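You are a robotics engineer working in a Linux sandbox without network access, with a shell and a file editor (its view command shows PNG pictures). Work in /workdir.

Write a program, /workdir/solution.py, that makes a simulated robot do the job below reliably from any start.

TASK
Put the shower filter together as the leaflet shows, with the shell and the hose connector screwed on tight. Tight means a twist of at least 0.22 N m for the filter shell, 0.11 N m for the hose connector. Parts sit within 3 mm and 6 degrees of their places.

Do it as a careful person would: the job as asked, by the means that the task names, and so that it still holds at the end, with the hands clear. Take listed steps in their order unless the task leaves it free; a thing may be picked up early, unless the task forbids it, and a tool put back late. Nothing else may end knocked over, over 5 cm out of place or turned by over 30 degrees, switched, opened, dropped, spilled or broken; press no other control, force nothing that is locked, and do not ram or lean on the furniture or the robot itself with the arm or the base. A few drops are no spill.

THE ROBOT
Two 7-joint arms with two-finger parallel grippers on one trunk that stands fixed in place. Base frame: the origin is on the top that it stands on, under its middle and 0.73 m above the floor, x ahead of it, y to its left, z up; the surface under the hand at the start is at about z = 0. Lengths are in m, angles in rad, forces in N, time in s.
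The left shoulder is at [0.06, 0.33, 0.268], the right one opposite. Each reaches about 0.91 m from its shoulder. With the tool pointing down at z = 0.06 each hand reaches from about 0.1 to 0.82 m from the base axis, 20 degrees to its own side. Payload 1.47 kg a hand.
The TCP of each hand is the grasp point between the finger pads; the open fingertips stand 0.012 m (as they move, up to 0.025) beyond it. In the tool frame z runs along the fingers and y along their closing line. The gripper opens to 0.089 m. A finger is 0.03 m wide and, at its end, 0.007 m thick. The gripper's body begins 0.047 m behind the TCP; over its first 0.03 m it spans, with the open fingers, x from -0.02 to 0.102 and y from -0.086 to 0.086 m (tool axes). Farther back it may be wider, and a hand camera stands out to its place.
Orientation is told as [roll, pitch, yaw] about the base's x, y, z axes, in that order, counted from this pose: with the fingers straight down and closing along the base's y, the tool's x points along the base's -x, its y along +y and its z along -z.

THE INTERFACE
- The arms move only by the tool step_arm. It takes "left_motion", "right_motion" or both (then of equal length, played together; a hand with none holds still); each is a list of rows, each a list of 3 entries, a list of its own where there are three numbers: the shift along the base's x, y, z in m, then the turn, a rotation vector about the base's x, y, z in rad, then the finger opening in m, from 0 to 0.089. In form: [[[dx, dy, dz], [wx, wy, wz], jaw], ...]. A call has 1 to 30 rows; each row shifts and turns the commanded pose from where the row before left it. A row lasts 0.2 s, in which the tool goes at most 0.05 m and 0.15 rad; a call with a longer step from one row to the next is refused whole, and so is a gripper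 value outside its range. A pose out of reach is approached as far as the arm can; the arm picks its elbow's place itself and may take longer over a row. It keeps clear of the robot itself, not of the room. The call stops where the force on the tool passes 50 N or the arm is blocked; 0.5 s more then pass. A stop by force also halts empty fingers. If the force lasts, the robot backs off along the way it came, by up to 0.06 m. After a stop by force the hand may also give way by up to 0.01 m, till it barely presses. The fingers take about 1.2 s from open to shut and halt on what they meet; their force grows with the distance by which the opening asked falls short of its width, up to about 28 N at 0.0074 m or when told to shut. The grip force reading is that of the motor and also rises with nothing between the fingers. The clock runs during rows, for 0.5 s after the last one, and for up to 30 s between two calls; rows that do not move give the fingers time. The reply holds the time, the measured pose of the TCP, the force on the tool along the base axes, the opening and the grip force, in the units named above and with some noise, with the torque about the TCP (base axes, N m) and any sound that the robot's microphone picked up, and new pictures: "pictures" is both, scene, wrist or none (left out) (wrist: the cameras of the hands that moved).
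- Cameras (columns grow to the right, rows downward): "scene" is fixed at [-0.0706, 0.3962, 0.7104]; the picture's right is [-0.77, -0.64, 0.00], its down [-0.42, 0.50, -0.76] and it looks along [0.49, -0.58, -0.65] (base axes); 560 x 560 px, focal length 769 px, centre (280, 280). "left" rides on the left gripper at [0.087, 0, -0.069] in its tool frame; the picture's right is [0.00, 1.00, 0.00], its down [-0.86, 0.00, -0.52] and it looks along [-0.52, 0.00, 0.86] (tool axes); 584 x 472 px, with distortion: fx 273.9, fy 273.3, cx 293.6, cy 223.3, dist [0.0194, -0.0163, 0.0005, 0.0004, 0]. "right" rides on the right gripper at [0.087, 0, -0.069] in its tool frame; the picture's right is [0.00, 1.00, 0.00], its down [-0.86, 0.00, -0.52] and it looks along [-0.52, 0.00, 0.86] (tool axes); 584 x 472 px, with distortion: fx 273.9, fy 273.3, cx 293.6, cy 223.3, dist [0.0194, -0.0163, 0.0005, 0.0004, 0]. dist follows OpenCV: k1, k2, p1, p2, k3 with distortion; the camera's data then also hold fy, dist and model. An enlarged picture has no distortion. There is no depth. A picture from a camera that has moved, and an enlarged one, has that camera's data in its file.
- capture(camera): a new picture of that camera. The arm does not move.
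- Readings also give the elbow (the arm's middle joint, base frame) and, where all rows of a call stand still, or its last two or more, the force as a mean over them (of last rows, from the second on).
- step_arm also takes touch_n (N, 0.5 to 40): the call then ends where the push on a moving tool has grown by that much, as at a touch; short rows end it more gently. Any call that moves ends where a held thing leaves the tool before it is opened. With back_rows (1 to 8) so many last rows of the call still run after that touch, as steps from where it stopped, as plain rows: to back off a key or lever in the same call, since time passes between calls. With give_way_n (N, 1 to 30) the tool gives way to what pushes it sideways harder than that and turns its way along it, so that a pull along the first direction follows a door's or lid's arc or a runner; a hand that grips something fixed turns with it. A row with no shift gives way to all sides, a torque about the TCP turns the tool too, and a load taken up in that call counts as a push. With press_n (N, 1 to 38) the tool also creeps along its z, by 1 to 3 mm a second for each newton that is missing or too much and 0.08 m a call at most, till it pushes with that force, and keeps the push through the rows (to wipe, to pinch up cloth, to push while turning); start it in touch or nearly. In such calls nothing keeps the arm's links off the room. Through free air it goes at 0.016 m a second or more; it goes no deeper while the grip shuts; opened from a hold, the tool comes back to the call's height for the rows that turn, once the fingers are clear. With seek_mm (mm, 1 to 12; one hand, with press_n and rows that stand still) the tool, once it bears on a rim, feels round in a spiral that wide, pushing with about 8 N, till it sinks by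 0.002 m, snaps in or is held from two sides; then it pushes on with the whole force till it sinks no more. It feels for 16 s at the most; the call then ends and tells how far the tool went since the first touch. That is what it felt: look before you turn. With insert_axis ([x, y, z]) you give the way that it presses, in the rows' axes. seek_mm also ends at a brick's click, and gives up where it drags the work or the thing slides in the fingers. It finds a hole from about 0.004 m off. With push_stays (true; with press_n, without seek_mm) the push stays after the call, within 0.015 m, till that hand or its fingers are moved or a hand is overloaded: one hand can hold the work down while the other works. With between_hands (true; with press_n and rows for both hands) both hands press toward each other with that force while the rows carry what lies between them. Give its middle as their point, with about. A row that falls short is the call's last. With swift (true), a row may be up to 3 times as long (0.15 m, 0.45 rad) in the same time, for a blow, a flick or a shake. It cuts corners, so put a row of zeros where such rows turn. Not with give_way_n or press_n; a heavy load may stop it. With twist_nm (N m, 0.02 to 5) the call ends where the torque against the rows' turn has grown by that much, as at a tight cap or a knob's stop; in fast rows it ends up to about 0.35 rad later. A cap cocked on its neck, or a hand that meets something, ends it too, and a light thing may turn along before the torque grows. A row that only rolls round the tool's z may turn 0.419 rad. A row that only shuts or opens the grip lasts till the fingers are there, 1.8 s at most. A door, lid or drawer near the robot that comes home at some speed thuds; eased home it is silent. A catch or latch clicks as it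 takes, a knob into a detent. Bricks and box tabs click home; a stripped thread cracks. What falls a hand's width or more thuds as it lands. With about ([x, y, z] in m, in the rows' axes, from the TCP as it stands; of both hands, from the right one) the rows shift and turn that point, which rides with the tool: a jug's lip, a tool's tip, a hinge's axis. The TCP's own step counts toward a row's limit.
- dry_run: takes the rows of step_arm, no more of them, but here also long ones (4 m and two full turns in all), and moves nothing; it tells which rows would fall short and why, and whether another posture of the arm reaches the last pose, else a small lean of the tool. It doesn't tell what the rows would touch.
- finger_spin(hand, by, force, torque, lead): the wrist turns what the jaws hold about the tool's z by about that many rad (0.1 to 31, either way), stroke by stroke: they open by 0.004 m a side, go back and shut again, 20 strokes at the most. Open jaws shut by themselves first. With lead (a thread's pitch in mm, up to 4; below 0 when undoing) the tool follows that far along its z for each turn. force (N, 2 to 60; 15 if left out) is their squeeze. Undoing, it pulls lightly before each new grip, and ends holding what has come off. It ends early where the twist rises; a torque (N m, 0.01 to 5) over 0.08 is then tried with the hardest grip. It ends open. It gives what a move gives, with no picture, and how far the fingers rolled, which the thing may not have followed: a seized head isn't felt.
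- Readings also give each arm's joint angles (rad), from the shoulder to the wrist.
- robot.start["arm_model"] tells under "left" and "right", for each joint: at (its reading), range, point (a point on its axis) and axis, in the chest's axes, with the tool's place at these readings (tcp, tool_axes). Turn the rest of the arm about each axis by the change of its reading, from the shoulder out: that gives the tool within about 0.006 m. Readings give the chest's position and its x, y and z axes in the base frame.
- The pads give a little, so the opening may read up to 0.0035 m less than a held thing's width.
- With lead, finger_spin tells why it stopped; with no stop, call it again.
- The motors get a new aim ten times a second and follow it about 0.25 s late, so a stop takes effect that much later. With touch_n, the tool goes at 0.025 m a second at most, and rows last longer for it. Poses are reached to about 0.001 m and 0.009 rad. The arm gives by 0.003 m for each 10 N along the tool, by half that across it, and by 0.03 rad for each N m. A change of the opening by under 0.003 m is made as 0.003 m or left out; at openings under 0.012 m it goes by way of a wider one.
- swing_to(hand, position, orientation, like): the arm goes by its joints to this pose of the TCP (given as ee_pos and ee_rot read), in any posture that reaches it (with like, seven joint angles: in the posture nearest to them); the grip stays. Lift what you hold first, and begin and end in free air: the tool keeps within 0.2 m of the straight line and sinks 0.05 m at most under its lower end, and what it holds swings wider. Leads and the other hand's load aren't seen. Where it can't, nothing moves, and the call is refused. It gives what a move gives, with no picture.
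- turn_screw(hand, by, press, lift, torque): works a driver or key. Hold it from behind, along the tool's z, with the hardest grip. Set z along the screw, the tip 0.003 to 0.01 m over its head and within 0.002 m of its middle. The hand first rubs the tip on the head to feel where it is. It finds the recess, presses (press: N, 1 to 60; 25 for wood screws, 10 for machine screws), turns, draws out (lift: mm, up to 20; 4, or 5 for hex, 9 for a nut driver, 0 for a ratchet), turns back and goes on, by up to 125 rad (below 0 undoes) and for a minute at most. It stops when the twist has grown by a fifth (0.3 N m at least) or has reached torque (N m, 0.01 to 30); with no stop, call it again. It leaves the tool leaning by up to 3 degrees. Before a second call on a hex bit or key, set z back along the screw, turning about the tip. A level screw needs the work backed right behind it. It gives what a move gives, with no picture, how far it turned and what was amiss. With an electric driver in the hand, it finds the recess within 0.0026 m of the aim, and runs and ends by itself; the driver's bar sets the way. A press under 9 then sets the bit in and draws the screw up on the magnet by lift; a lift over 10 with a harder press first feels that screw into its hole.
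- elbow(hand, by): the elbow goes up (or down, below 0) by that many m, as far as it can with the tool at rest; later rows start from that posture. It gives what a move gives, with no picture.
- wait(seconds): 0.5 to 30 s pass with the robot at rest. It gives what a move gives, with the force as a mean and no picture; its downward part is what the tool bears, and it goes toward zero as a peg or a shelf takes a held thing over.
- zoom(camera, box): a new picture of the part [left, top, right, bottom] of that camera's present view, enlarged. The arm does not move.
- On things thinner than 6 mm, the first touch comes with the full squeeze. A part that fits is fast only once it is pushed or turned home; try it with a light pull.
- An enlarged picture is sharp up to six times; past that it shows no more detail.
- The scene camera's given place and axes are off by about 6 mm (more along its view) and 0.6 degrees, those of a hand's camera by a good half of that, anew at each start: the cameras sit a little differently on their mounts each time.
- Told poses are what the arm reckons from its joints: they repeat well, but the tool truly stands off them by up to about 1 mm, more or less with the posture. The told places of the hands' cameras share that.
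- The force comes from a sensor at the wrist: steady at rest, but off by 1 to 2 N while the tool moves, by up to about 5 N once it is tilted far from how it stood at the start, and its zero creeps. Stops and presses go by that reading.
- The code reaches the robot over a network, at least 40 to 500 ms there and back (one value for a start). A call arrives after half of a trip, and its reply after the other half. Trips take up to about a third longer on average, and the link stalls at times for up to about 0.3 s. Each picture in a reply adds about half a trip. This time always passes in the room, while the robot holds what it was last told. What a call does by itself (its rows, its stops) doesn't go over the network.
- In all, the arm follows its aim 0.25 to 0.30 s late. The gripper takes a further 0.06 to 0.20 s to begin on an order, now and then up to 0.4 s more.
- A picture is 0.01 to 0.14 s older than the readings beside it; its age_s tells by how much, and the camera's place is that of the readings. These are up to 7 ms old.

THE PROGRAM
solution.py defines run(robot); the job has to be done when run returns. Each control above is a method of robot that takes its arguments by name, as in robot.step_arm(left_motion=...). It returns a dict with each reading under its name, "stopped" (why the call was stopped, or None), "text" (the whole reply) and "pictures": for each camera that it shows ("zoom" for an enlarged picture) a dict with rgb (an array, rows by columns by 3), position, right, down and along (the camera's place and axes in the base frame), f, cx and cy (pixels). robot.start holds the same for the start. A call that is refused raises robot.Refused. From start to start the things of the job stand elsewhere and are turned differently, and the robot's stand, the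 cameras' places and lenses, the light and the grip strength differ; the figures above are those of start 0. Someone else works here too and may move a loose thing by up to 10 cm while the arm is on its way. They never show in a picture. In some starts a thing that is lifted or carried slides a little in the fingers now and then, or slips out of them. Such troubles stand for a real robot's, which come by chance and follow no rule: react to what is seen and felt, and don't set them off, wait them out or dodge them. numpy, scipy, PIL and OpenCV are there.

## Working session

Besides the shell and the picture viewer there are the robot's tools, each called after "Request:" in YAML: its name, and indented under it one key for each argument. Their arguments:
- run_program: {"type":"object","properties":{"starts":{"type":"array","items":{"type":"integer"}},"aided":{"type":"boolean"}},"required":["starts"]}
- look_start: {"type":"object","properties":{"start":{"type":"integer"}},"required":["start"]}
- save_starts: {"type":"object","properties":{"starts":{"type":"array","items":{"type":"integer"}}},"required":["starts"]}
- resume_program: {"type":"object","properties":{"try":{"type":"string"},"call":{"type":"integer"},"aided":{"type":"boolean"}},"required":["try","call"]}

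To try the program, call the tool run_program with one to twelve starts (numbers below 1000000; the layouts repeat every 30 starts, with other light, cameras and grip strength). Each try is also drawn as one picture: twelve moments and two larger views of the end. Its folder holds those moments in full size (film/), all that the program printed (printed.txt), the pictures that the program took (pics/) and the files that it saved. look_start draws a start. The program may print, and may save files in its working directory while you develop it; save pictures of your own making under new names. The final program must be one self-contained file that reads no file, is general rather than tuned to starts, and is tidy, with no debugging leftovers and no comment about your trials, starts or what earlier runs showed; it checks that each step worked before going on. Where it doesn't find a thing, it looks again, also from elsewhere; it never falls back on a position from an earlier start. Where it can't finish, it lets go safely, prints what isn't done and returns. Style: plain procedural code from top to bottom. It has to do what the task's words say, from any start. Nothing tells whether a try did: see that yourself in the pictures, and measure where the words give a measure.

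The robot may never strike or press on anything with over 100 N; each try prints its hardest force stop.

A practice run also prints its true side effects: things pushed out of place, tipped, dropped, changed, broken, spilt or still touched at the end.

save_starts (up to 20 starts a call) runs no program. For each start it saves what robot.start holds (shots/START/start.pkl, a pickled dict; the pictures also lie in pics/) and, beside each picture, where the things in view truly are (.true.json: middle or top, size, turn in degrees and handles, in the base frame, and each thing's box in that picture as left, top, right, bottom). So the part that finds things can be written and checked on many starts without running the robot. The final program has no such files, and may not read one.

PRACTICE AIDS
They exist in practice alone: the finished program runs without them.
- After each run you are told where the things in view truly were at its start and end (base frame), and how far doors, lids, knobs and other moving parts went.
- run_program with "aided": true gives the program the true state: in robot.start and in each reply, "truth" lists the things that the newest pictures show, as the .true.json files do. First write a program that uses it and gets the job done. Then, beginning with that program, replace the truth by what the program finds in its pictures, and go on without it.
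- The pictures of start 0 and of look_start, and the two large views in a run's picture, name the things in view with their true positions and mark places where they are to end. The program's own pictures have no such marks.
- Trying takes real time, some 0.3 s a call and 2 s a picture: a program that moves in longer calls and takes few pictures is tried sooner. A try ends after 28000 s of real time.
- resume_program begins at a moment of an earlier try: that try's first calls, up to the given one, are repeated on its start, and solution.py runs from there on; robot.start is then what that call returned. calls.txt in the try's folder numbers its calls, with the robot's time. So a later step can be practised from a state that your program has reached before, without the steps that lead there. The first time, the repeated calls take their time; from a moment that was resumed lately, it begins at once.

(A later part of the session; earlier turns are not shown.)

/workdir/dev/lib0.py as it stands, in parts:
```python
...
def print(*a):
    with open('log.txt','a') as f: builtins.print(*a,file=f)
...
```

View /tmp/a.png

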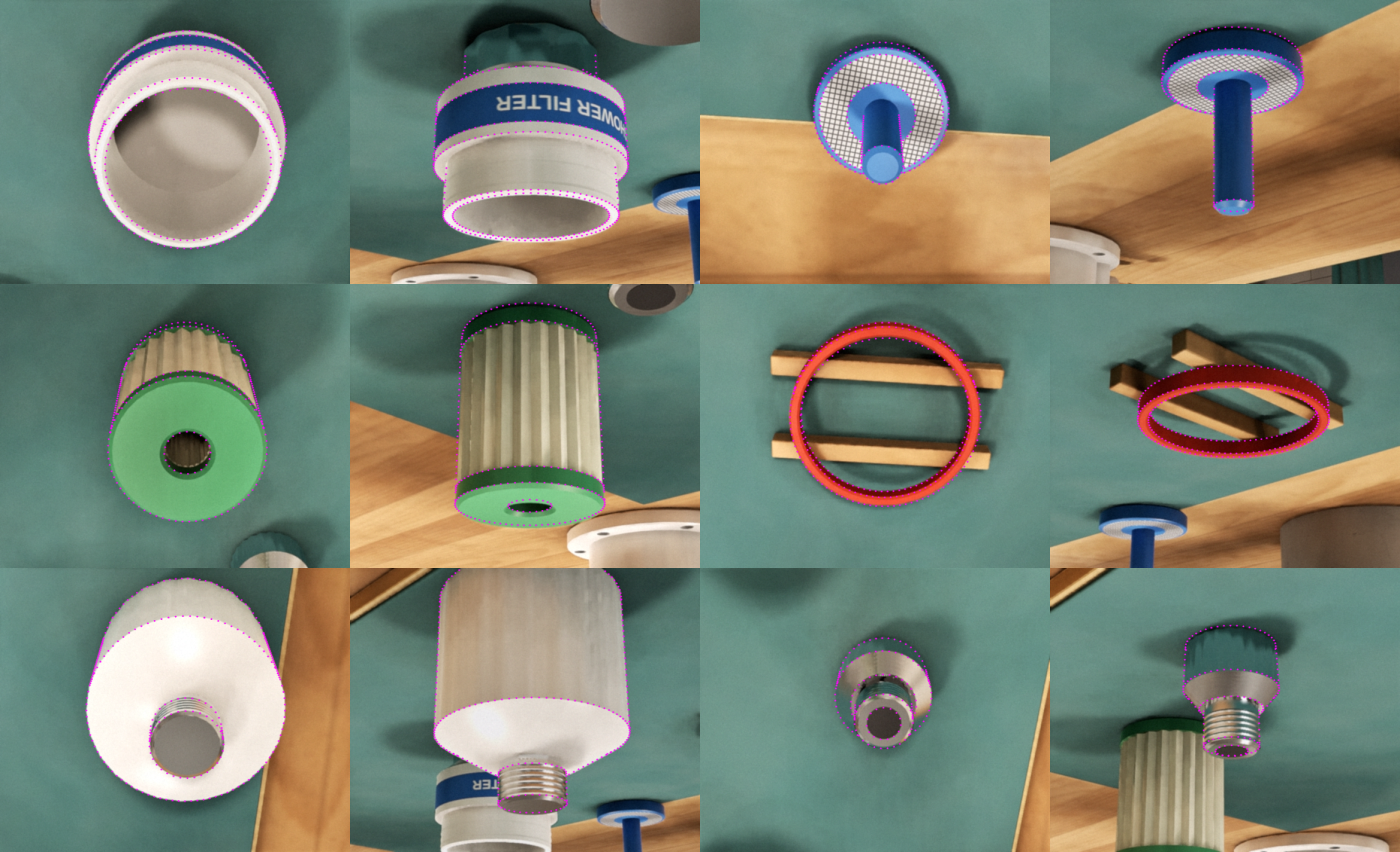

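```bash
cd /workdir && ls . src dev runs && cat src/a_head.py src/b_vision.py
```

```text
.:
dev
pics
runs
shots
solution.py
src
start0

dev:
exp1.py
exp2.py
kin.py
lib0.py
lib1.py
mont.py
vt.py

runs:
003_start1
004_start1
005_start1
006_start1
007_start1
008_start1
009_start1
010_start3
011_start27
011_start6
012_start0
012_start1
012_start17
012_start24

src:
a_head.py
b_vision.py
"""Assemble the shower filter: cup, strainer, cartridge, sealing ring, shell, hose connector."""
import itertools

import cv2
import numpy as np
from scipy import ndimage
from scipy.spatial.transform import Rotation

UP = np.array([0.0, 0.0, 1.0])
SIDE = {"left": 1, "right": -1}
TOOL_DOWN = np.diag([-1.0, 1.0, -1.0])

# Every part is a body of revolution. Its half section is a list of corners in mm:
# (radius, height, whether the corner shows as an edge, colour of the face up to the next corner).
# A pose is (middle of the foot, unit axis).
SECTIONS = {
    "cup": [(0, 0, 0, ""), (21.5, 0, 0, ""), (21.5, 13, 0, "white"), (29.5, 20, 1, "white"),
            (29.5, 24, 1, "blue"), (29.5, 36, 1, "white"), (29.5, 40, 1, "white"), (26, 40, 0, "white"),
            (26, 56, 1, "white"), (23.5, 56, 1, "white"), (23.5, 24, 0, "white"), (0, 24, 0, "")],
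    "strainer": [(0, 0, 0, "blue"), (23, 0, 1, "blue"), (23, 8, 1, "blue"), (21, 8, 1, "white"),
                 (11, 8, 1, "blue"), (6, 8, 0, "blue"), (6, 49, 1, "blue"), (0, 50, 0, "")],
    "cartridge": [(6.7, 0, 1, "green"), (22.5, 0, 1, "green"), (22.5, 6, 1, "cream"), (22.5, 52, 1, "green"),
                  (22.5, 58, 1, "green"), (6.7, 58, 1, "")],
    "ring": [(26.5, 0, 1, "red"), (29.5, 0, 1, "red"), (29.5, 6, 1, "red"), (26.5, 6, 1, "red")],
    "shell": [(0, 52, 0, "white"), (26.5, 45, 0, "white"), (26.5, 0, 1, "white"), (29.5, 0, 1, "white"),
              (29.5, 48, 1, "white"), (10, 59, 1, ""), (10, 69, 1, ""), (0, 69, 0, "")],
    "connector": [(0, 12, 0, ""), (10.5, 12, 0, ""), (10.5, 0, 1, ""), (15, 0, 1, ""), (15, 14, 1, "steel"),
                  (10, 21, 1, ""), (8.7, 21, 0, ""), (8.7, 34, 1, "steel"), (5, 35, 1, "steel"), (0, 35, 0, "")],
}
HEIGHT = {"cup": 0.056, "strainer": 0.05, "cartridge": 0.058, "ring": 0.006, "shell": 0.069, "connector": 0.035}
RADIUS = {"cup": 0.0295, "strainer": 0.023, "cartridge": 0.0225, "ring": 0.0295, "shell": 0.0295, "connector": 0.015}
FIELDS = {}


# ---------------------------------------------------------------- geometry

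def unit(v):
    return np.asarray(v, float) / (np.linalg.norm(v, axis=-1, keepdims=True) + 1e-12)


def turn(vector):
    return cv2.Rodrigues(np.array(vector, float))[0]


def turn_vector(rot):
    return Rotation.from_matrix(rot).as_rotvec()


def frame(z, x):
    """Axes (as columns) with this z and an x as near as can be to the given one."""
    z = unit(z)
    x = np.asarray(x, float) + [1e-7, 2e-7, 0]
    x = unit(x - z * (x @ z))
    return np.stack([x, np.cross(z, x), z], 1)


def direction(bearing, tilt=np.pi / 2):
    return np.array([np.cos(bearing) * np.sin(tilt), np.sin(bearing) * np.sin(tilt), np.cos(tilt)])


def angle(a, b):
    return float(np.arccos(np.clip(np.dot(a, b), -1, 1)))


def middle(name, pose):
    return pose[0] + pose[1] * HEIGHT[name] / 2


def part_distance(name, pose, points):
    """Signed distance of points from a part's surface."""
    if name not in FIELDS:
        half = np.array([c[:2] for c in SECTIONS[name]], float)
        solid = np.zeros((800, 800), np.uint8)
        for side in (1, -1):
            cv2.fillPoly(solid, [np.round((half * [side, 1] + [50, 15]) * 8).astype(np.int32)], 1)
        FIELDS[name] = (ndimage.distance_transform_edt(1 - solid) - ndimage.distance_transform_edt(solid)) / 8000
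    offset = points - pose[0]
    z = offset @ pose[1]
    r = np.sqrt(np.maximum(np.einsum("...i,...i", offset, offset) - z * z, 0))
    zc, rc = np.clip(z, -0.014, 0.084), np.minimum(r, 0.049)
    return FIELDS[name][(zc * 8000 + 120.5).astype(int), (rc * 8000 + 400.5).astype(int)] + np.hypot(z - zc, r - rc)


def circles(corners, spacing):
    """Points about `spacing` apart on circles (radius, height), their tangents and their circle's index."""
    counts = np.maximum(4, (2 * np.pi * corners[:, 0] / spacing).astype(int))
    index = np.repeat(np.arange(len(corners)), counts)
    phi = np.concatenate([np.arange(n) * 2 * np.pi / n for n in counts])
    r, z = corners[index].T
    return np.stack([r * np.cos(phi), r * np.sin(phi), z], 1), np.stack([-np.sin(phi), np.cos(phi), 0 * z], 1), index


def corners_of(name):
    return np.array([c[:2] for c in SECTIONS[name]]) / 1000


def surface(name, pose, spacing):
    """Points spread over a part's faces, and the colour of each."""
    corners = corners_of(name)
    rings, colours = [], []
    for a, b, corner in zip(corners, np.roll(corners, -1, 0), SECTIONS[name]):
        n = max(1, round(np.linalg.norm(b - a) / spacing))
        rings += [a + (b - a) * (i + 0.5) / n for i in range(n)]
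        colours += [corner[3]] * n
    points, _, index = circles(np.array(rings), spacing)
    return pose[0] + points @ frame(pose[1], [1, 0, 0]).T, np.array(colours)[index]


def outline(name, pose, eye, spacing):
    """Points and tangents of a part's edges and of its silhouette as seen from `eye`."""
    axes = frame(pose[1], eye - pose[0])
    ex, _, ez = (eye - pose[0]) @ axes
    corners = corners_of(name)
    points, tangents, _ = circles(corners[[bool(c[2]) for c in SECTIONS[name]]], spacing)
    points, tangents = [points], [tangents]
    for a, b in zip(corners, np.roll(corners, -1, 0)):
        dr, dz = b - a
        cos = (dz * a[0] + dr * (ez - a[1])) / (dz * ex + 1e-12)
        if dz > 0.002 and abs(cos) < 1 and a[0] > 0:
            n = max(1, round(np.hypot(dr, dz) / spacing))
            r, z = (a + np.outer((np.arange(n) + 0.5) / n, b - a)).T
            for sin in np.sqrt(1 - cos * cos) * np.array([1, -1]):
                points.append(np.stack([r * cos, r * sin, z], 1))
                tangents.append(np.tile(unit([dr * cos, dr * sin, dz]), (n, 1)))
    return pose[0] + np.concatenate(points) @ axes.T, np.concatenate(tangents) @ axes.T


def fingertip(jaw):
    """How far the fingertips stand beyond the TCP at this opening."""
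    return float(np.interp(jaw, [0, 0.02, 0.044, 0.054, 0.07, 0.089], [0.0248, 0.025, 0.0232, 0.0218, 0.0185, 0.012]))


# ---------------------------------------------------------------- pictures

def make_view(picture, tool, jaw, mount):
    """A picture with its camera; `mount` (shift, turn) is the hand's running camera correction."""
    rgb = picture["rgb"].astype(np.float32)
    return {"log": np.log(rgb + 20), "size": np.array(rgb.shape[1::-1]), "f": picture["f"],
            "centre": np.array([picture["cx"], picture["cy"]]) - 0.5, "place": np.array(picture["position"]),
            "axes": frame(picture["along"], picture["right"]), "tool": tool, "jaw": jaw, "mount": mount}


def camera(view):
    return view["place"] + view["axes"] @ view["mount"][:3], view["axes"] @ turn(view["mount"][3:])


def project(view, points):
    eye, axes = camera(view)
    local = (points - eye) @ axes
    return view["centre"] + view["f"] * local[..., :2] / np.maximum(local[..., 2:], 1e-3)


def scale_at(view, point):
    """Pixels per metre at a point."""
    eye, axes = camera(view)
    return view["f"] / max((point - eye) @ axes[:, 2], 0.03)


def in_picture(view, points, border=3):
    pixels = project(view, points)
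    return np.all((pixels > border) & (pixels < view["size"] - 1 - border), axis=-1)


def sample(image, pixels):
    return cv2.remap(image, pixels.astype(np.float32), None, cv2.INTER_LINEAR, borderMode=cv2.BORDER_REPLICATE)


def visible(view, points, bodies):
    """Which points are in the picture and hidden neither by the fingers nor by `bodies` (name: pose)."""
    rays = unit(camera(view)[0] - points)
    seen = in_picture(view, points)
    for name, pose in bodies.items():
        nearest = np.einsum("ij,ij->i", middle(name, pose) - points, rays)
        miss = np.linalg.norm(points + rays * nearest[:, None] - middle(name, pose), axis=1)
        test = seen & (miss < 0.046) & (nearest > -0.046)
        steps = np.maximum(nearest[test] - 0.046, 0)[:, None] + np.arange(0.001, 0.09, 0.0013)
        along = points[test, None] + steps[..., None] * rays[test, None]
        seen[test] = part_distance(name, pose, along).min(axis=1, initial=1) > -0.0003
    position, rot = view["tool"]
    start, way = (points - position) @ rot, rays @ rot + 1e-9
    half, tip = view["jaw"] / 2, fingertip(view["jaw"])
    for box in ([[-0.0165, half - 0.0005, -0.02], [0.0165, half + 0.009, tip + 0.001]],
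                [[-0.0165, half, -0.02], [0.0165, half + 0.015, tip - 0.008]],
                [[-0.02, half - 0.01, -0.06], [0.02, half + 0.03, tip - 0.04]]):
        for side in (1, -1):
            cuts = (np.array(box)[:, None] * [1, side, 1] - start) / way
            seen &= np.maximum(cuts.min(0).max(1), 0) > cuts.max(0).min(1)
    return seen


def seen_edges(name, pose, view, others, spacing):
    """The visible edge points of a part, their pixels and their normals in the picture."""
    points, tangents = outline(name, pose, camera(view)[0], spacing)
    seen = visible(view, points, {**others, name: pose})
    points, tangents = points[seen], tangents[seen]
    pixels = project(view, points)
    return points, pixels, unit(project(view, points + tangents * 1e-4) - pixels)[:, ::-1] * [1, -1]


def gradients(view):
    if "gradients" not in view:
        smooth = cv2.GaussianBlur(view["log"], (0, 0), 1.0)
        view["gradients"] = cv2.Sobel(smooth, -1, 1, 0) / 8, cv2.Sobel(smooth, -1, 0, 1) / 8
    return view["gradients"]


def edge_strength(gx, gy, nx, ny, half):
    """0 to 1: how clear an edge with normal (nx, ny) these colour gradients make."""
    across = ((gx * nx + gy * ny) ** 2).sum(-1)
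    return across / (across + half ** 2) * (across / ((gx * gx + gy * gy).sum(-1) + 1e-9)) ** 3


def match_edges(name, pose, view, others, reach):
    """For each edge point: the point, the way in which it is measured, its miss (m) and its clearness."""
    points, pixels, normals = seen_edges(name, pose, view, others, 0.0018)
    if not len(points):
        return points, points, np.zeros(0), np.zeros(0)
    eye, axes = camera(view)
    local = (points - eye) @ axes
    way = np.column_stack([normals, -(normals * local[:, :2]).sum(1) / local[:, 2]]) * view["f"] / local[:, 2:]
    span = max(reach * scale_at(view, points.mean(0)), 1.2)
    steps = np.arange(-round(8 * span), round(8 * span) + 1) / 4
    gx, gy = (sample(g, pixels[:, None] + steps[:, None] * normals[:, None]) for g in gradients(view))
    nx, ny = normals[:, 0, None, None], normals[:, 1, None, None]
    strength = edge_strength(gx, gy, nx, ny, 0.06)
    steep = ((gx * nx + gy * ny) ** 2).sum(-1)
    steep = ndimage.gaussian_filter1d(steep, 2, axis=1, mode="nearest")
    peak = np.pad((steep[:, 1:-1] >= steep[:, :-2]) & (steep[:, 1:-1] >= steep[:, 2:]), ((0, 0), (1, 1)))
    best = np.argmax(peak * strength * steep ** 0.15 * np.exp(-0.5 * (steps / span) ** 2), axis=1)
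    gain = np.linalg.norm(way, axis=1)
    return points, way @ axes.T / gain[:, None], steps[best] / gain, (peak * strength)[np.arange(len(best)), best]


def fit(name, pose, views, others, reaches=(0.003, 0.002, 0.0012, 0.0008, 0.0005, 0.0005), level=False, mount=None):
    """Pull a pose onto the pictures' edges. `level` keeps height and axis; a given `mount` is corrected too."""
    for reach in reaches:
        centre = middle(name, pose)
        loose = [0.005, 0.005] + [1e-6 if level else 0.005] + [1e-6 if level else 0.1] * 3
        spread = np.array(loose + ([1e-8] * 6 if mount is None else [0.003] * 3 + [0.006] * 3))
        system, pull = np.diag(spread ** -2.0), np.zeros(12)
        if mount is not None:
            pull[6:] = -mount / spread[6:] ** 2
        for view in views:
            points, way, miss, clear = match_edges(name, pose, view, others, reach)
            eye, axes = camera(view)
            rows = np.hstack([way, np.cross(points - centre, way), -way @ axes, -np.cross(points - eye, way) @ axes])
            weight = clear / (1 + (miss / reach) ** 2) / (0.001 + 1.5 / scale_at(view, centre)) ** 2
            system += rows.T @ (rows * weight[:, None])
            pull += rows.T @ (weight * miss)
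        change = np.linalg.solve(system, pull)
        axis = turn(change[3:6]) @ pose[1]
        pose = centre + change[:3] - axis * HEIGHT[name] / 2, axis
        if mount is not None:
            mount += change[6:]
    return pose
```

```bash
cd /workdir && cat dev/lib0.py dev/kin.py dev/lib1.py dev/exp1.py dev/vt.py dev/mont.py
```

```text
import numpy as np, cv2, pickle
from scipy.spatial.transform import Rotation as Rot
from PIL import Image
R0=np.diag([-1.,1.,-1.])
S={}
def upd(r):
    S['r']=r
    if r.get('truth'):
        t=r['truth']
        if isinstance(t,dict): t=t.get('things',[])
        for x in t: S.setdefault('T',{})[x['name']]=x
    return r
def pose(h):
    r=S['r']; return np.array(r[h+'_ee_pos']), Rot.from_euler('xyz',r[h+'_ee_rot']).as_matrix()@R0
def rpy(r,p,y): return Rot.from_euler('xyz',[r,p,y]).as_matrix()@R0
def rows(h,p,R,jaw,v=0.045,w=0.14,n=None):
    p0,Rc=pose(h)
    if p is None: p=p0
    if R is None: R=Rc
    d=np.array(p)-p0; rv=Rot.from_matrix(R@Rc.T).as_rotvec()
    n=n or max(1,int(np.ceil(max(np.linalg.norm(d)/v,np.linalg.norm(rv)/w))))
    return [[(d/n).tolist(),(rv/n).tolist(),jaw]]*n
def show(tag,h):
    r=S['r']; print(tag,h,'t',r['t'],r[h+'_ee_pos'],r[h+'_ee_rot'],'F',r[h+'_wrist_force'],'M',r[h+'_moment'],'w',r[h+'_gripper_width'],'g',r[h+'_grasp_force'],np.round(r[h+'_joint angles'],2).tolist() if tag=='swing' else '','STOP' if r['stopped'] else '',r['stopped'] or '')
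    ex=[l for l in r['text'].split('\n') if not l.startswith(('t:','left_','right_','chest','left joints','right joints'))]
    if ex: print('    ',ex)
def go(h,p=None,R=None,jaw=None,v=0.045,w=0.14,**k):
    if jaw is None: jaw=S.get(h+'jaw',0.089)
    S[h+'jaw']=jaw
    rr=rows(h,p,R,jaw,v,w)
    for i in range(0,len(rr),30):
        r=upd(S['robot'].step_arm(**{h+'_motion':rr[i:i+30]},**k))
        if r['stopped']: break
    show('go',h)
    return r
def cam(h):
    p,R=pose(h)
    return dict(position=p+R@np.array([0.087,0,-0.069]),right=R@np.array([0,1.,0]),down=R@np.array([-0.8557,0,-0.5175]),along=R@np.array([-0.5175,0,0.8557]),f=273.9,cx=293.6,cy=223.3)
def proj(c,P):
    d=np.asarray(P)-c['position']; z=d@c['along']
    return np.stack([c['cx']+c['f']*(d@c['right'])/z,c['cy']+c.get('fy',c['f'])*(d@c['down'])/z],-1)
def zoom(h,P,rad,name):
    c=cam(h) if h!='scene' else S['robot'].start['pictures']['scene']
    u=proj(c,P); s=rad*c['f']/((np.asarray(P)-c['position'])@c['along'])
    box=[max(0,int(u[0]-s)),max(0,int(u[1]-s)),min(560,int(u[0]+s)),min(472 if h!="scene" else 560,int(u[1]+s))]
    try: r=S['robot'].zoom(camera=h,box=box)
    except S['robot'].Refused as e: print('refused',e); return
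    z=r['pictures']['zoom']
    z=dict(z); z['truth']=r.get('truth'); z['tcp']=pose(h) if h!='scene' else None
    Image.fromarray(z['rgb']).save(name+'.png'); pickle.dump(z,open(name+'.pkl','wb'))
    return z
def init(robot):
    S['robot']=robot; upd(robot.start)
import builtins
def print(*a):
    with open('log.txt','a') as f: builtins.print(*a,file=f)
def show(tag,h):
    r=S['r']; f=lambda v,k=1,n=1:' '.join('%.*f'%(n,x*k) for x in v)
    ex=[l[:230] for l in r['text'].split('\n') if not l.startswith(('t:','left_','right_','chest','left joints','right joints'))]
    ex=[e.split('; the commanded pose')[0].replace('the force on the tool changed by as much as was asked','TOUCH') for e in ex]
    print(tag,h[0],'%.0f'%r['t'],'|',f(r[h+'_ee_pos'],1000),'|',f(r[h+'_ee_rot'],1,2),'|F',f(r[h+'_wrist_force']),'|Mz',r[h+'_moment'][2],'w%.1f g%.0f'%(r[h+'_gripper_width']*1000,r[h+'_grasp_force']),*ex)
import numpy as np, pickle
from scipy.spatial.transform import Rotation as Rot
R0=np.diag([-1.,1.,-1.])
def rpy(r,p,y): return Rot.from_euler('xyz',[r,p,y]).as_matrix()@R0
def axes(z,x):
    z=np.array(z,float);z/=np.linalg.norm(z);x=np.array(x,float);x-=z*(x@z);x/=np.linalg.norm(x)
    return np.stack([x,np.cross(z,x),z],1)
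AM={}
def load_model(st):
    for h in ('left','right'):
        m={k:np.array(v,float) for k,v in st['arm_model'][h].items()}
        c=np.array(st['chest position']); m['point']+=c; m['tcp']+=c
        m['axis']/=np.linalg.norm(m['axis'],axis=1)[:,None]
        m['R']=Rot.from_matrix(m['tool_axes'].T).as_matrix(); AM[h]=m
def rod(a,t):
    K=np.array([[0,-a[2],a[1]],[a[2],0,-a[0]],[-a[1],a[0],0]]); return np.eye(3)+np.sin(t)*K+(1-np.cos(t))*K@K
def fk(h,q):
    m=AM[h];R=np.eye(3);t=np.zeros(3);P=[];A=[]
    for i in range(7):
        P.append(R@m['point'][i]+t);A.append(R@m['axis'][i])
        Ri=rod(m['axis'][i],q[i]-m['at'][i]); t=t+R@(m['point'][i]-Ri@m['point'][i]); R=R@Ri
    p=R@m['tcp']+t;P=np.array(P);A=np.array(A)
    return p,R@m['R'],np.vstack([np.cross(A,p-P).T,A.T]),P
def ik(h,p,R,q,n=60,clip=True,ref=None):
    q=np.array(q,float);m=AM[h]
    for i in range(n):
        pc,Rc,J,_=fk(h,q); e=np.r_[p-pc,Rot.from_matrix(R@Rc.T).as_rotvec()]
        if np.abs(e).max()<1e-4 and ref is None: break
        Jp=J.T@np.linalg.inv(J@J.T+1e-4*np.eye(6))
        dq=Jp@e
        if ref is not None and i<n-5: dq+=0.3*(np.eye(7)-Jp@J)@(ref-q)
        dq*=min(1,0.3/(np.abs(dq).max()+1e-9)); q+=dq
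        if clip: q=np.clip(q,m['range'][:,0],m['range'][:,1])
    return q,np.abs(e).max()
def joints(h): return np.array(S['r'][h+'_joint angles'])
def posture(h,p,R):
    m=AM[h]; d=np.array(p)-m['point'][0]; az=np.arctan2(d[1],d[0])*m['axis'][0][2]
    best=None
    for q7 in (-2,0,2):
        ref=np.array([az,0,0,2.0,0,1.1,q7]); q,e=ik(h,np.array(p,float),R,ref)
        for k in range(3):
            ref=q.copy(); ref[2]=0; ref[4]=0; q,e=ik(h,np.array(p,float),R,q,ref=ref,n=20)
        c=e*1e3+abs(q[6])*.2+abs(q[2])
        if best is None or c<best[0]: best=(c,q)
    return best[1]
def swing(h,p,R,q=None):
    if q is None: q=posture(h,p,R)
    upd(S['robot'].swing_to(hand=h,position=[float(x) for x in p],orientation=Rot.from_matrix(R@R0).as_euler('xyz').tolist(),like=[float(x) for x in q])); show('swing',h)
def grip(h,j,n=2):
    S[h+'jaw']=j
    upd(S['robot'].step_arm(**{h+'_motion':[[[0,0,0],[0,0,0],j]]*n})); show('grip',h)
def step(h,d=(0,0,0),w=(0,0,0),n=1,tag='step',**k):
    r=upd(S['robot'].step_arm(**{h+'_motion':[[[float(x)/n for x in d],[float(x)/n for x in w],S.get(h+'jaw',0.089)]]*n},**k)); show(tag,h); return r
def truth(*names):
    for c in ('scene',S.get('h','right')):
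        r=S['robot'].capture(camera=c)
        for x in (r['truth'] if isinstance(r['truth'],list) else r['truth']['things']): S['T'][x['name']]=x
    for n in names: print('   TRUE',n,*[S['T'][n][k] for k in('centre','yaw','tilt')])
def C(n): return np.array(S['T'][n]['centre'])
def park(h):
    s=1 if h=='left' else -1
    swing(h,[0.3,0.45*s,0.25],rpy(0,0,s*1.57))
def aim(h): return S.get('aim'+h) or pose(h)
def step(h,d=(0,0,0),w=(0,0,0),n=1,tag='step',**k):
    p,R=aim(h)
    r=upd(S['robot'].step_arm(**{h+'_motion':[[[float(x)/n for x in d],[float(x)/n for x in w],S.get(h+'jaw',0.089)]]*n},**k)); show(tag,h)
    S['aim'+h]=pose(h) if r['stopped'] or 'press_n' in k or 'give_way_n' in k else (p+d,Rot.from_rotvec(w).as_matrix()@R)
    return r
def go(h,p=None,R=None,jaw=None,v=0.045,w=0.14,**k):
    if jaw is not None: S[h+'jaw']=jaw
    p0,Rc=aim(h); d=np.array(p0 if p is None else p)-p0; rv=Rot.from_matrix((Rc if R is None else R)@Rc.T).as_rotvec()
    n=min(30,max(1,int(np.ceil(max(np.linalg.norm(d)/v,np.linalg.norm(rv)/w)))))
    return step(h,d,rv,n,'go',**k)
_sw=swing
def swing(h,p,R,q=None):
    _sw(h,p,R,q); S['aim'+h]=(np.array(p,float),R)
def tr(*names):
    print('   TRUE',*[x for n in names for x in [n[-4:]]+[S['T'][n][k] for k in('centre','yaw','tilt')]])
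CUP='filter cup'
def pick(h,n,z,j,up,R,dest):
    for t in range(3):
        truth(); c=C(n)
        swing(h,[c[0],c[1],0.18],R); grip(h,j); c=C(n)
        go(h,[c[0],c[1],0.17],R)
        go(h,[c[0],c[1],z],R,v=0.02); grip(h,0)
        if go(h,[c[0],c[1],up],R,v=0.02)['stopped']: continue
        if go(h,[*C(dest)[:2],up],R,v=0.02)['stopped']: continue
        return
def run(robot):
    init(robot); load_model(robot.start)
    park('left'); h='right'; R=rpy(0,0,-1.57)
    for n,z,j,up in [('strainer',0.07,0.03,0.135),('pleated cartridge',0.072,0.07,0.16)]:
        pick(h,n,z,j,up,R,CUP)
        step(h,[0,0,-0.08],n=16,touch_n=3); tr(n,CUP)
        grip(h,j); step(h,[0,0,0.07],n=2)
    n='sealing ring'; truth(); c=C(n); R=rpy(0,0,np.radians(S['T'][n]['yaw']+90))
    swing(h,[c[0],c[1],0.18],R); grip(h,0.02)
    go(h,[c[0],c[1],0.0435],R,v=0.02)
    for j in (0.026,0.029,0.032,0.035): grip(h,j)
    zoom(h,c,0.045,'w0')
    step(h,[0,0,0.095],n=8); tr(n)
    if C(n)[2]<0.05:
        off=R[:,1]*0.0255; c=C(n)
        go(h,c+off+[0,0,0.04],R,jaw=0.02,v=0.02)
        go(h,c+off+[0,0,0.024],R,touch_n=2)
        grip(h,0); step(h,[0,0,0.095],n=8); tr(n); rel=0.016
    else: rel=0.02
    truth(); d=C(CUP)-C(n); d[2]=0; step(h,d,n=10);  d=C(CUP)-C(n); d[2]=0; step(h,d)
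    step(h,[0,0,-0.02],n=8,touch_n=1.5); tr(n,CUP)
    grip(h,rel); tr(n,CUP); step(h,[0,0,0.02],n=2); cup=C(CUP); zoom(h,cup+[0,0,.03],0.05,'w1')
    for k in range(3):
        R=rpy(0,0,-k*1.05); cup=C(CUP)
        go(h,cup+[0,0,0.1],R); grip(h,0.049)
        go(h,cup+[0,0,0.047],R,touch_n=2,v=0.003); tr(n,CUP)
        grip(h,0.054); tr(n,CUP)
        step(h,[0,0,-0.025],n=12,touch_n=3); tr(n,CUP)
        go(h,cup+[0,0,0.11],R)
        if C(n)[2]<0.056: break
    zoom(h,cup+[0,0,.025],0.045,'w2')
    if C(n)[2]>0.056: return
    for n,z,j,up,dest,tq in (('filter shell',0.058,0.08,0.16,CUP,0.33),('hose connector',0.038,0.05,0.17,'filter shell',0.16)):
        R=rpy(0,0,-0.5)
        pick(h,n,z,j,up,R,dest); truth(n,dest)
        step(h,[0,0,-0.07],n=14,touch_n=3); tr(n,CUP)
        step(h,n=8,press_n=8); tr(n,CUP)
        for s in range(5):
            for i in range(3):
                r=step(h,w=[0,0,-1.0],n=7,press_n=8 if s<2 else 25,twist_nm=tq); tr(n,CUP)
                if r['stopped']: break
            p=pose(h)[0]; grip(h,j)
            if r['stopped']: break
            go(h,p,R); grip(h,0)
        grip(h,j); zoom(h,C(n),0.05,'w3'+n[0]); step(h,[0,0,0.07],n=2); tr(n,CUP)
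import pickle,glob,sys,time
for f in sorted(glob.glob('/workdir/src/[a-z]_*.py')): exec(compile(open(f).read(),f,'exec'))
np.set_printoptions(precision=2,suppress=True,linewidth=170)
NM={'cup':'filter cup','strainer':'strainer','cartridge':'pleated cartridge','ring':'sealing ring','shell':'filter shell','connector':'hose connector'}
def tdict(t):
    if not t: return {}
    return {x['name']:x for x in (t if isinstance(t,list) else t['things'])}
def draw(view,bodies,others={}):
    im=(np.exp(view['log'])-20).clip(0,255).astype(np.uint8)[...,::-1].copy()
    for n,p in bodies.items():
        for u in seen_edges(n,p,view,{**others,**bodies},0.002)[1]: cv2.circle(im,(int(u[0]*16),int(u[1]*16)),14,(255,0,255),-1,cv2.LINE_AA,4)
    return im
def mont(ims,cols,sc,out='/tmp/a.png'):
    ims=[cv2.resize(i,(int(584*sc),int(474*sc)),interpolation=cv2.INTER_AREA) for i in ims]
    while len(ims)%cols: ims.append(ims[0]*0)
    cv2.imwrite(out,np.vstack([np.hstack(ims[i:i+cols]) for i in range(0,len(ims),cols)]))
import sys
from PIL import Image, ImageDraw
# mont.py out cols scale files...
out,cols,sc=sys.argv[1],int(sys.argv[2]),float(sys.argv[3]); fs=sys.argv[4:]
ims=[Image.open(f).convert('RGB') for f in fs]
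ims=[i.resize((int(i.width*sc),int(i.height*sc)),Image.LANCZOS) for i in ims]
w=max(i.width for i in ims);h=max(i.height for i in ims)
M=Image.new('RGB',(w*cols,h*((len(ims)+cols-1)//cols)))
for k,i in enumerate(ims):
    ImageDraw.Draw(i).text((2,2),'/'.join(fs[k].split('/')[-2:]),fill=(255,0,255))
    M.paste(i,(w*(k%cols),h*(k//cols)))
M.save(out)
```

View /workdir/start0/pics/000_scene.png

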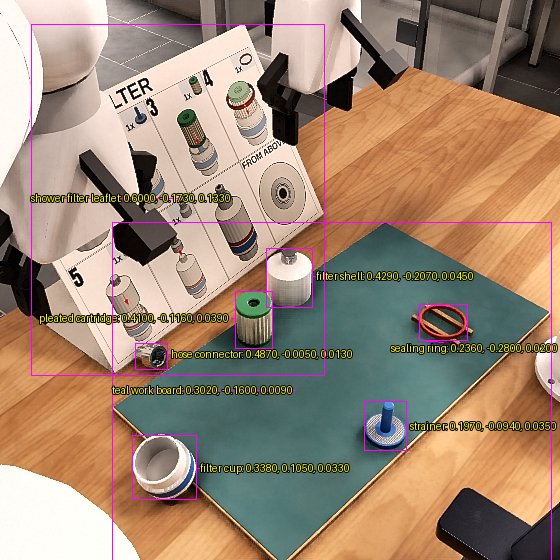

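```bash
cd /workdir && python dev/mont.py /tmp/a.png 3 0.7 shots/{1,2,3}/pics/000_left.png shots/{1,2,3}/pics/000_right.png && python - <<'E'
import pickle
s=pickle.load(open('shots/1/start.pkl','rb'))
print(s.keys()); print(s['arm_model']['left']); print(s['text'][-900:])
E
```

```text
dict_keys(['stopped', 'text', 't', 'left_ee_pos', 'left_ee_rot', 'left_wrist_force', 'left_moment', 'left_gripper_width', 'left_grasp_force', 'left_joint angles', 'left_elbow', 'right_ee_pos', 'right_ee_rot', 'right_wrist_force', 'right_moment', 'right_gripper_width', 'right_grasp_force', 'right_joint angles', 'right_elbow', 'chest position', 'chest axes', 'pictures', 'arm_model'])
{'at': [1.33745, -0.37245, -0.92782, 2.10679, -0.30997, 1.27915, -2.60665], 'range': [[-3.05433, 3.05433], [-2.02458, 2.05949], [-3.05433, 3.05433], [-0.05236, 3.15905], [-3.05433, 3.05433], [-1.65806, 3.10669], [-3.05433, 3.05433]], 'point': [[0.06, 0.33, 0.0], [0.06, 0.33, 0.0], [0.0353, 0.4338, 0.2729], [0.083, 0.4149, 0.2844], [0.3953, 0.2569, 0.2564], [0.3953, 0.2569, 0.2564], [0.4607, 0.2182, 0.1594]], 'axis': [[0.0, 0.0, -1.0], [0.9729, 0.2312, 0.0], [0.0841, -0.3541, -0.9314], [0.4109, 0.8639, -0.2913], [-0.8234, 0.4889, 0.2881], [0.5107, 0.8598, 0.0008], [0.0002, -0.001, 1.0]], 'slides': [False, False, False, False, False, False, False], 'tcp': [0.4606, 0.2184, 0.0096], 'tool_axes': [[-1.0, 0.001, 0.0002], [0.001, 1.0, 0.001], [-0.0002, 0.001, -1.0]]}
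t: 0.0
left_ee_pos: [0.4607, 0.2184, 0.2777]
left_ee_rot: [0.002, 0.0, -0.002]
left_wrist_force: [0.0, 0.0, 0.0]
left_moment: [0.0, 0.0, 0.0]
left_gripper_width: 0.0888
left_grasp_force: 0.0
left_joint angles: [1.337, -0.372, -0.929, 2.107, -0.311, 1.279, -2.606]
left_elbow: [0.0831, 0.415, 0.5519]
right_ee_pos: [0.426, -0.1809, 0.2865]
right_ee_rot: [0.0, 0.0, 0.0]
right_wrist_force: [-0.1, 0.0, 0.1]
right_moment: [0.01, -0.01, 0.0]
right_gripper_width: 0.0888
right_grasp_force: 0.1
right_joint angles: [1.426, -0.469, -0.866, 2.145, -0.363, 1.33, -2.433]
right_elbow: [0.0848, -0.4372, 0.545]
chest position: [-0.0001, 0.0, 0.2679]
chest axes: [[1.0, -0.0002, 0.0], [0.0002, 1.0, 0.0], [0.0, 0.0, 1.0]]
```

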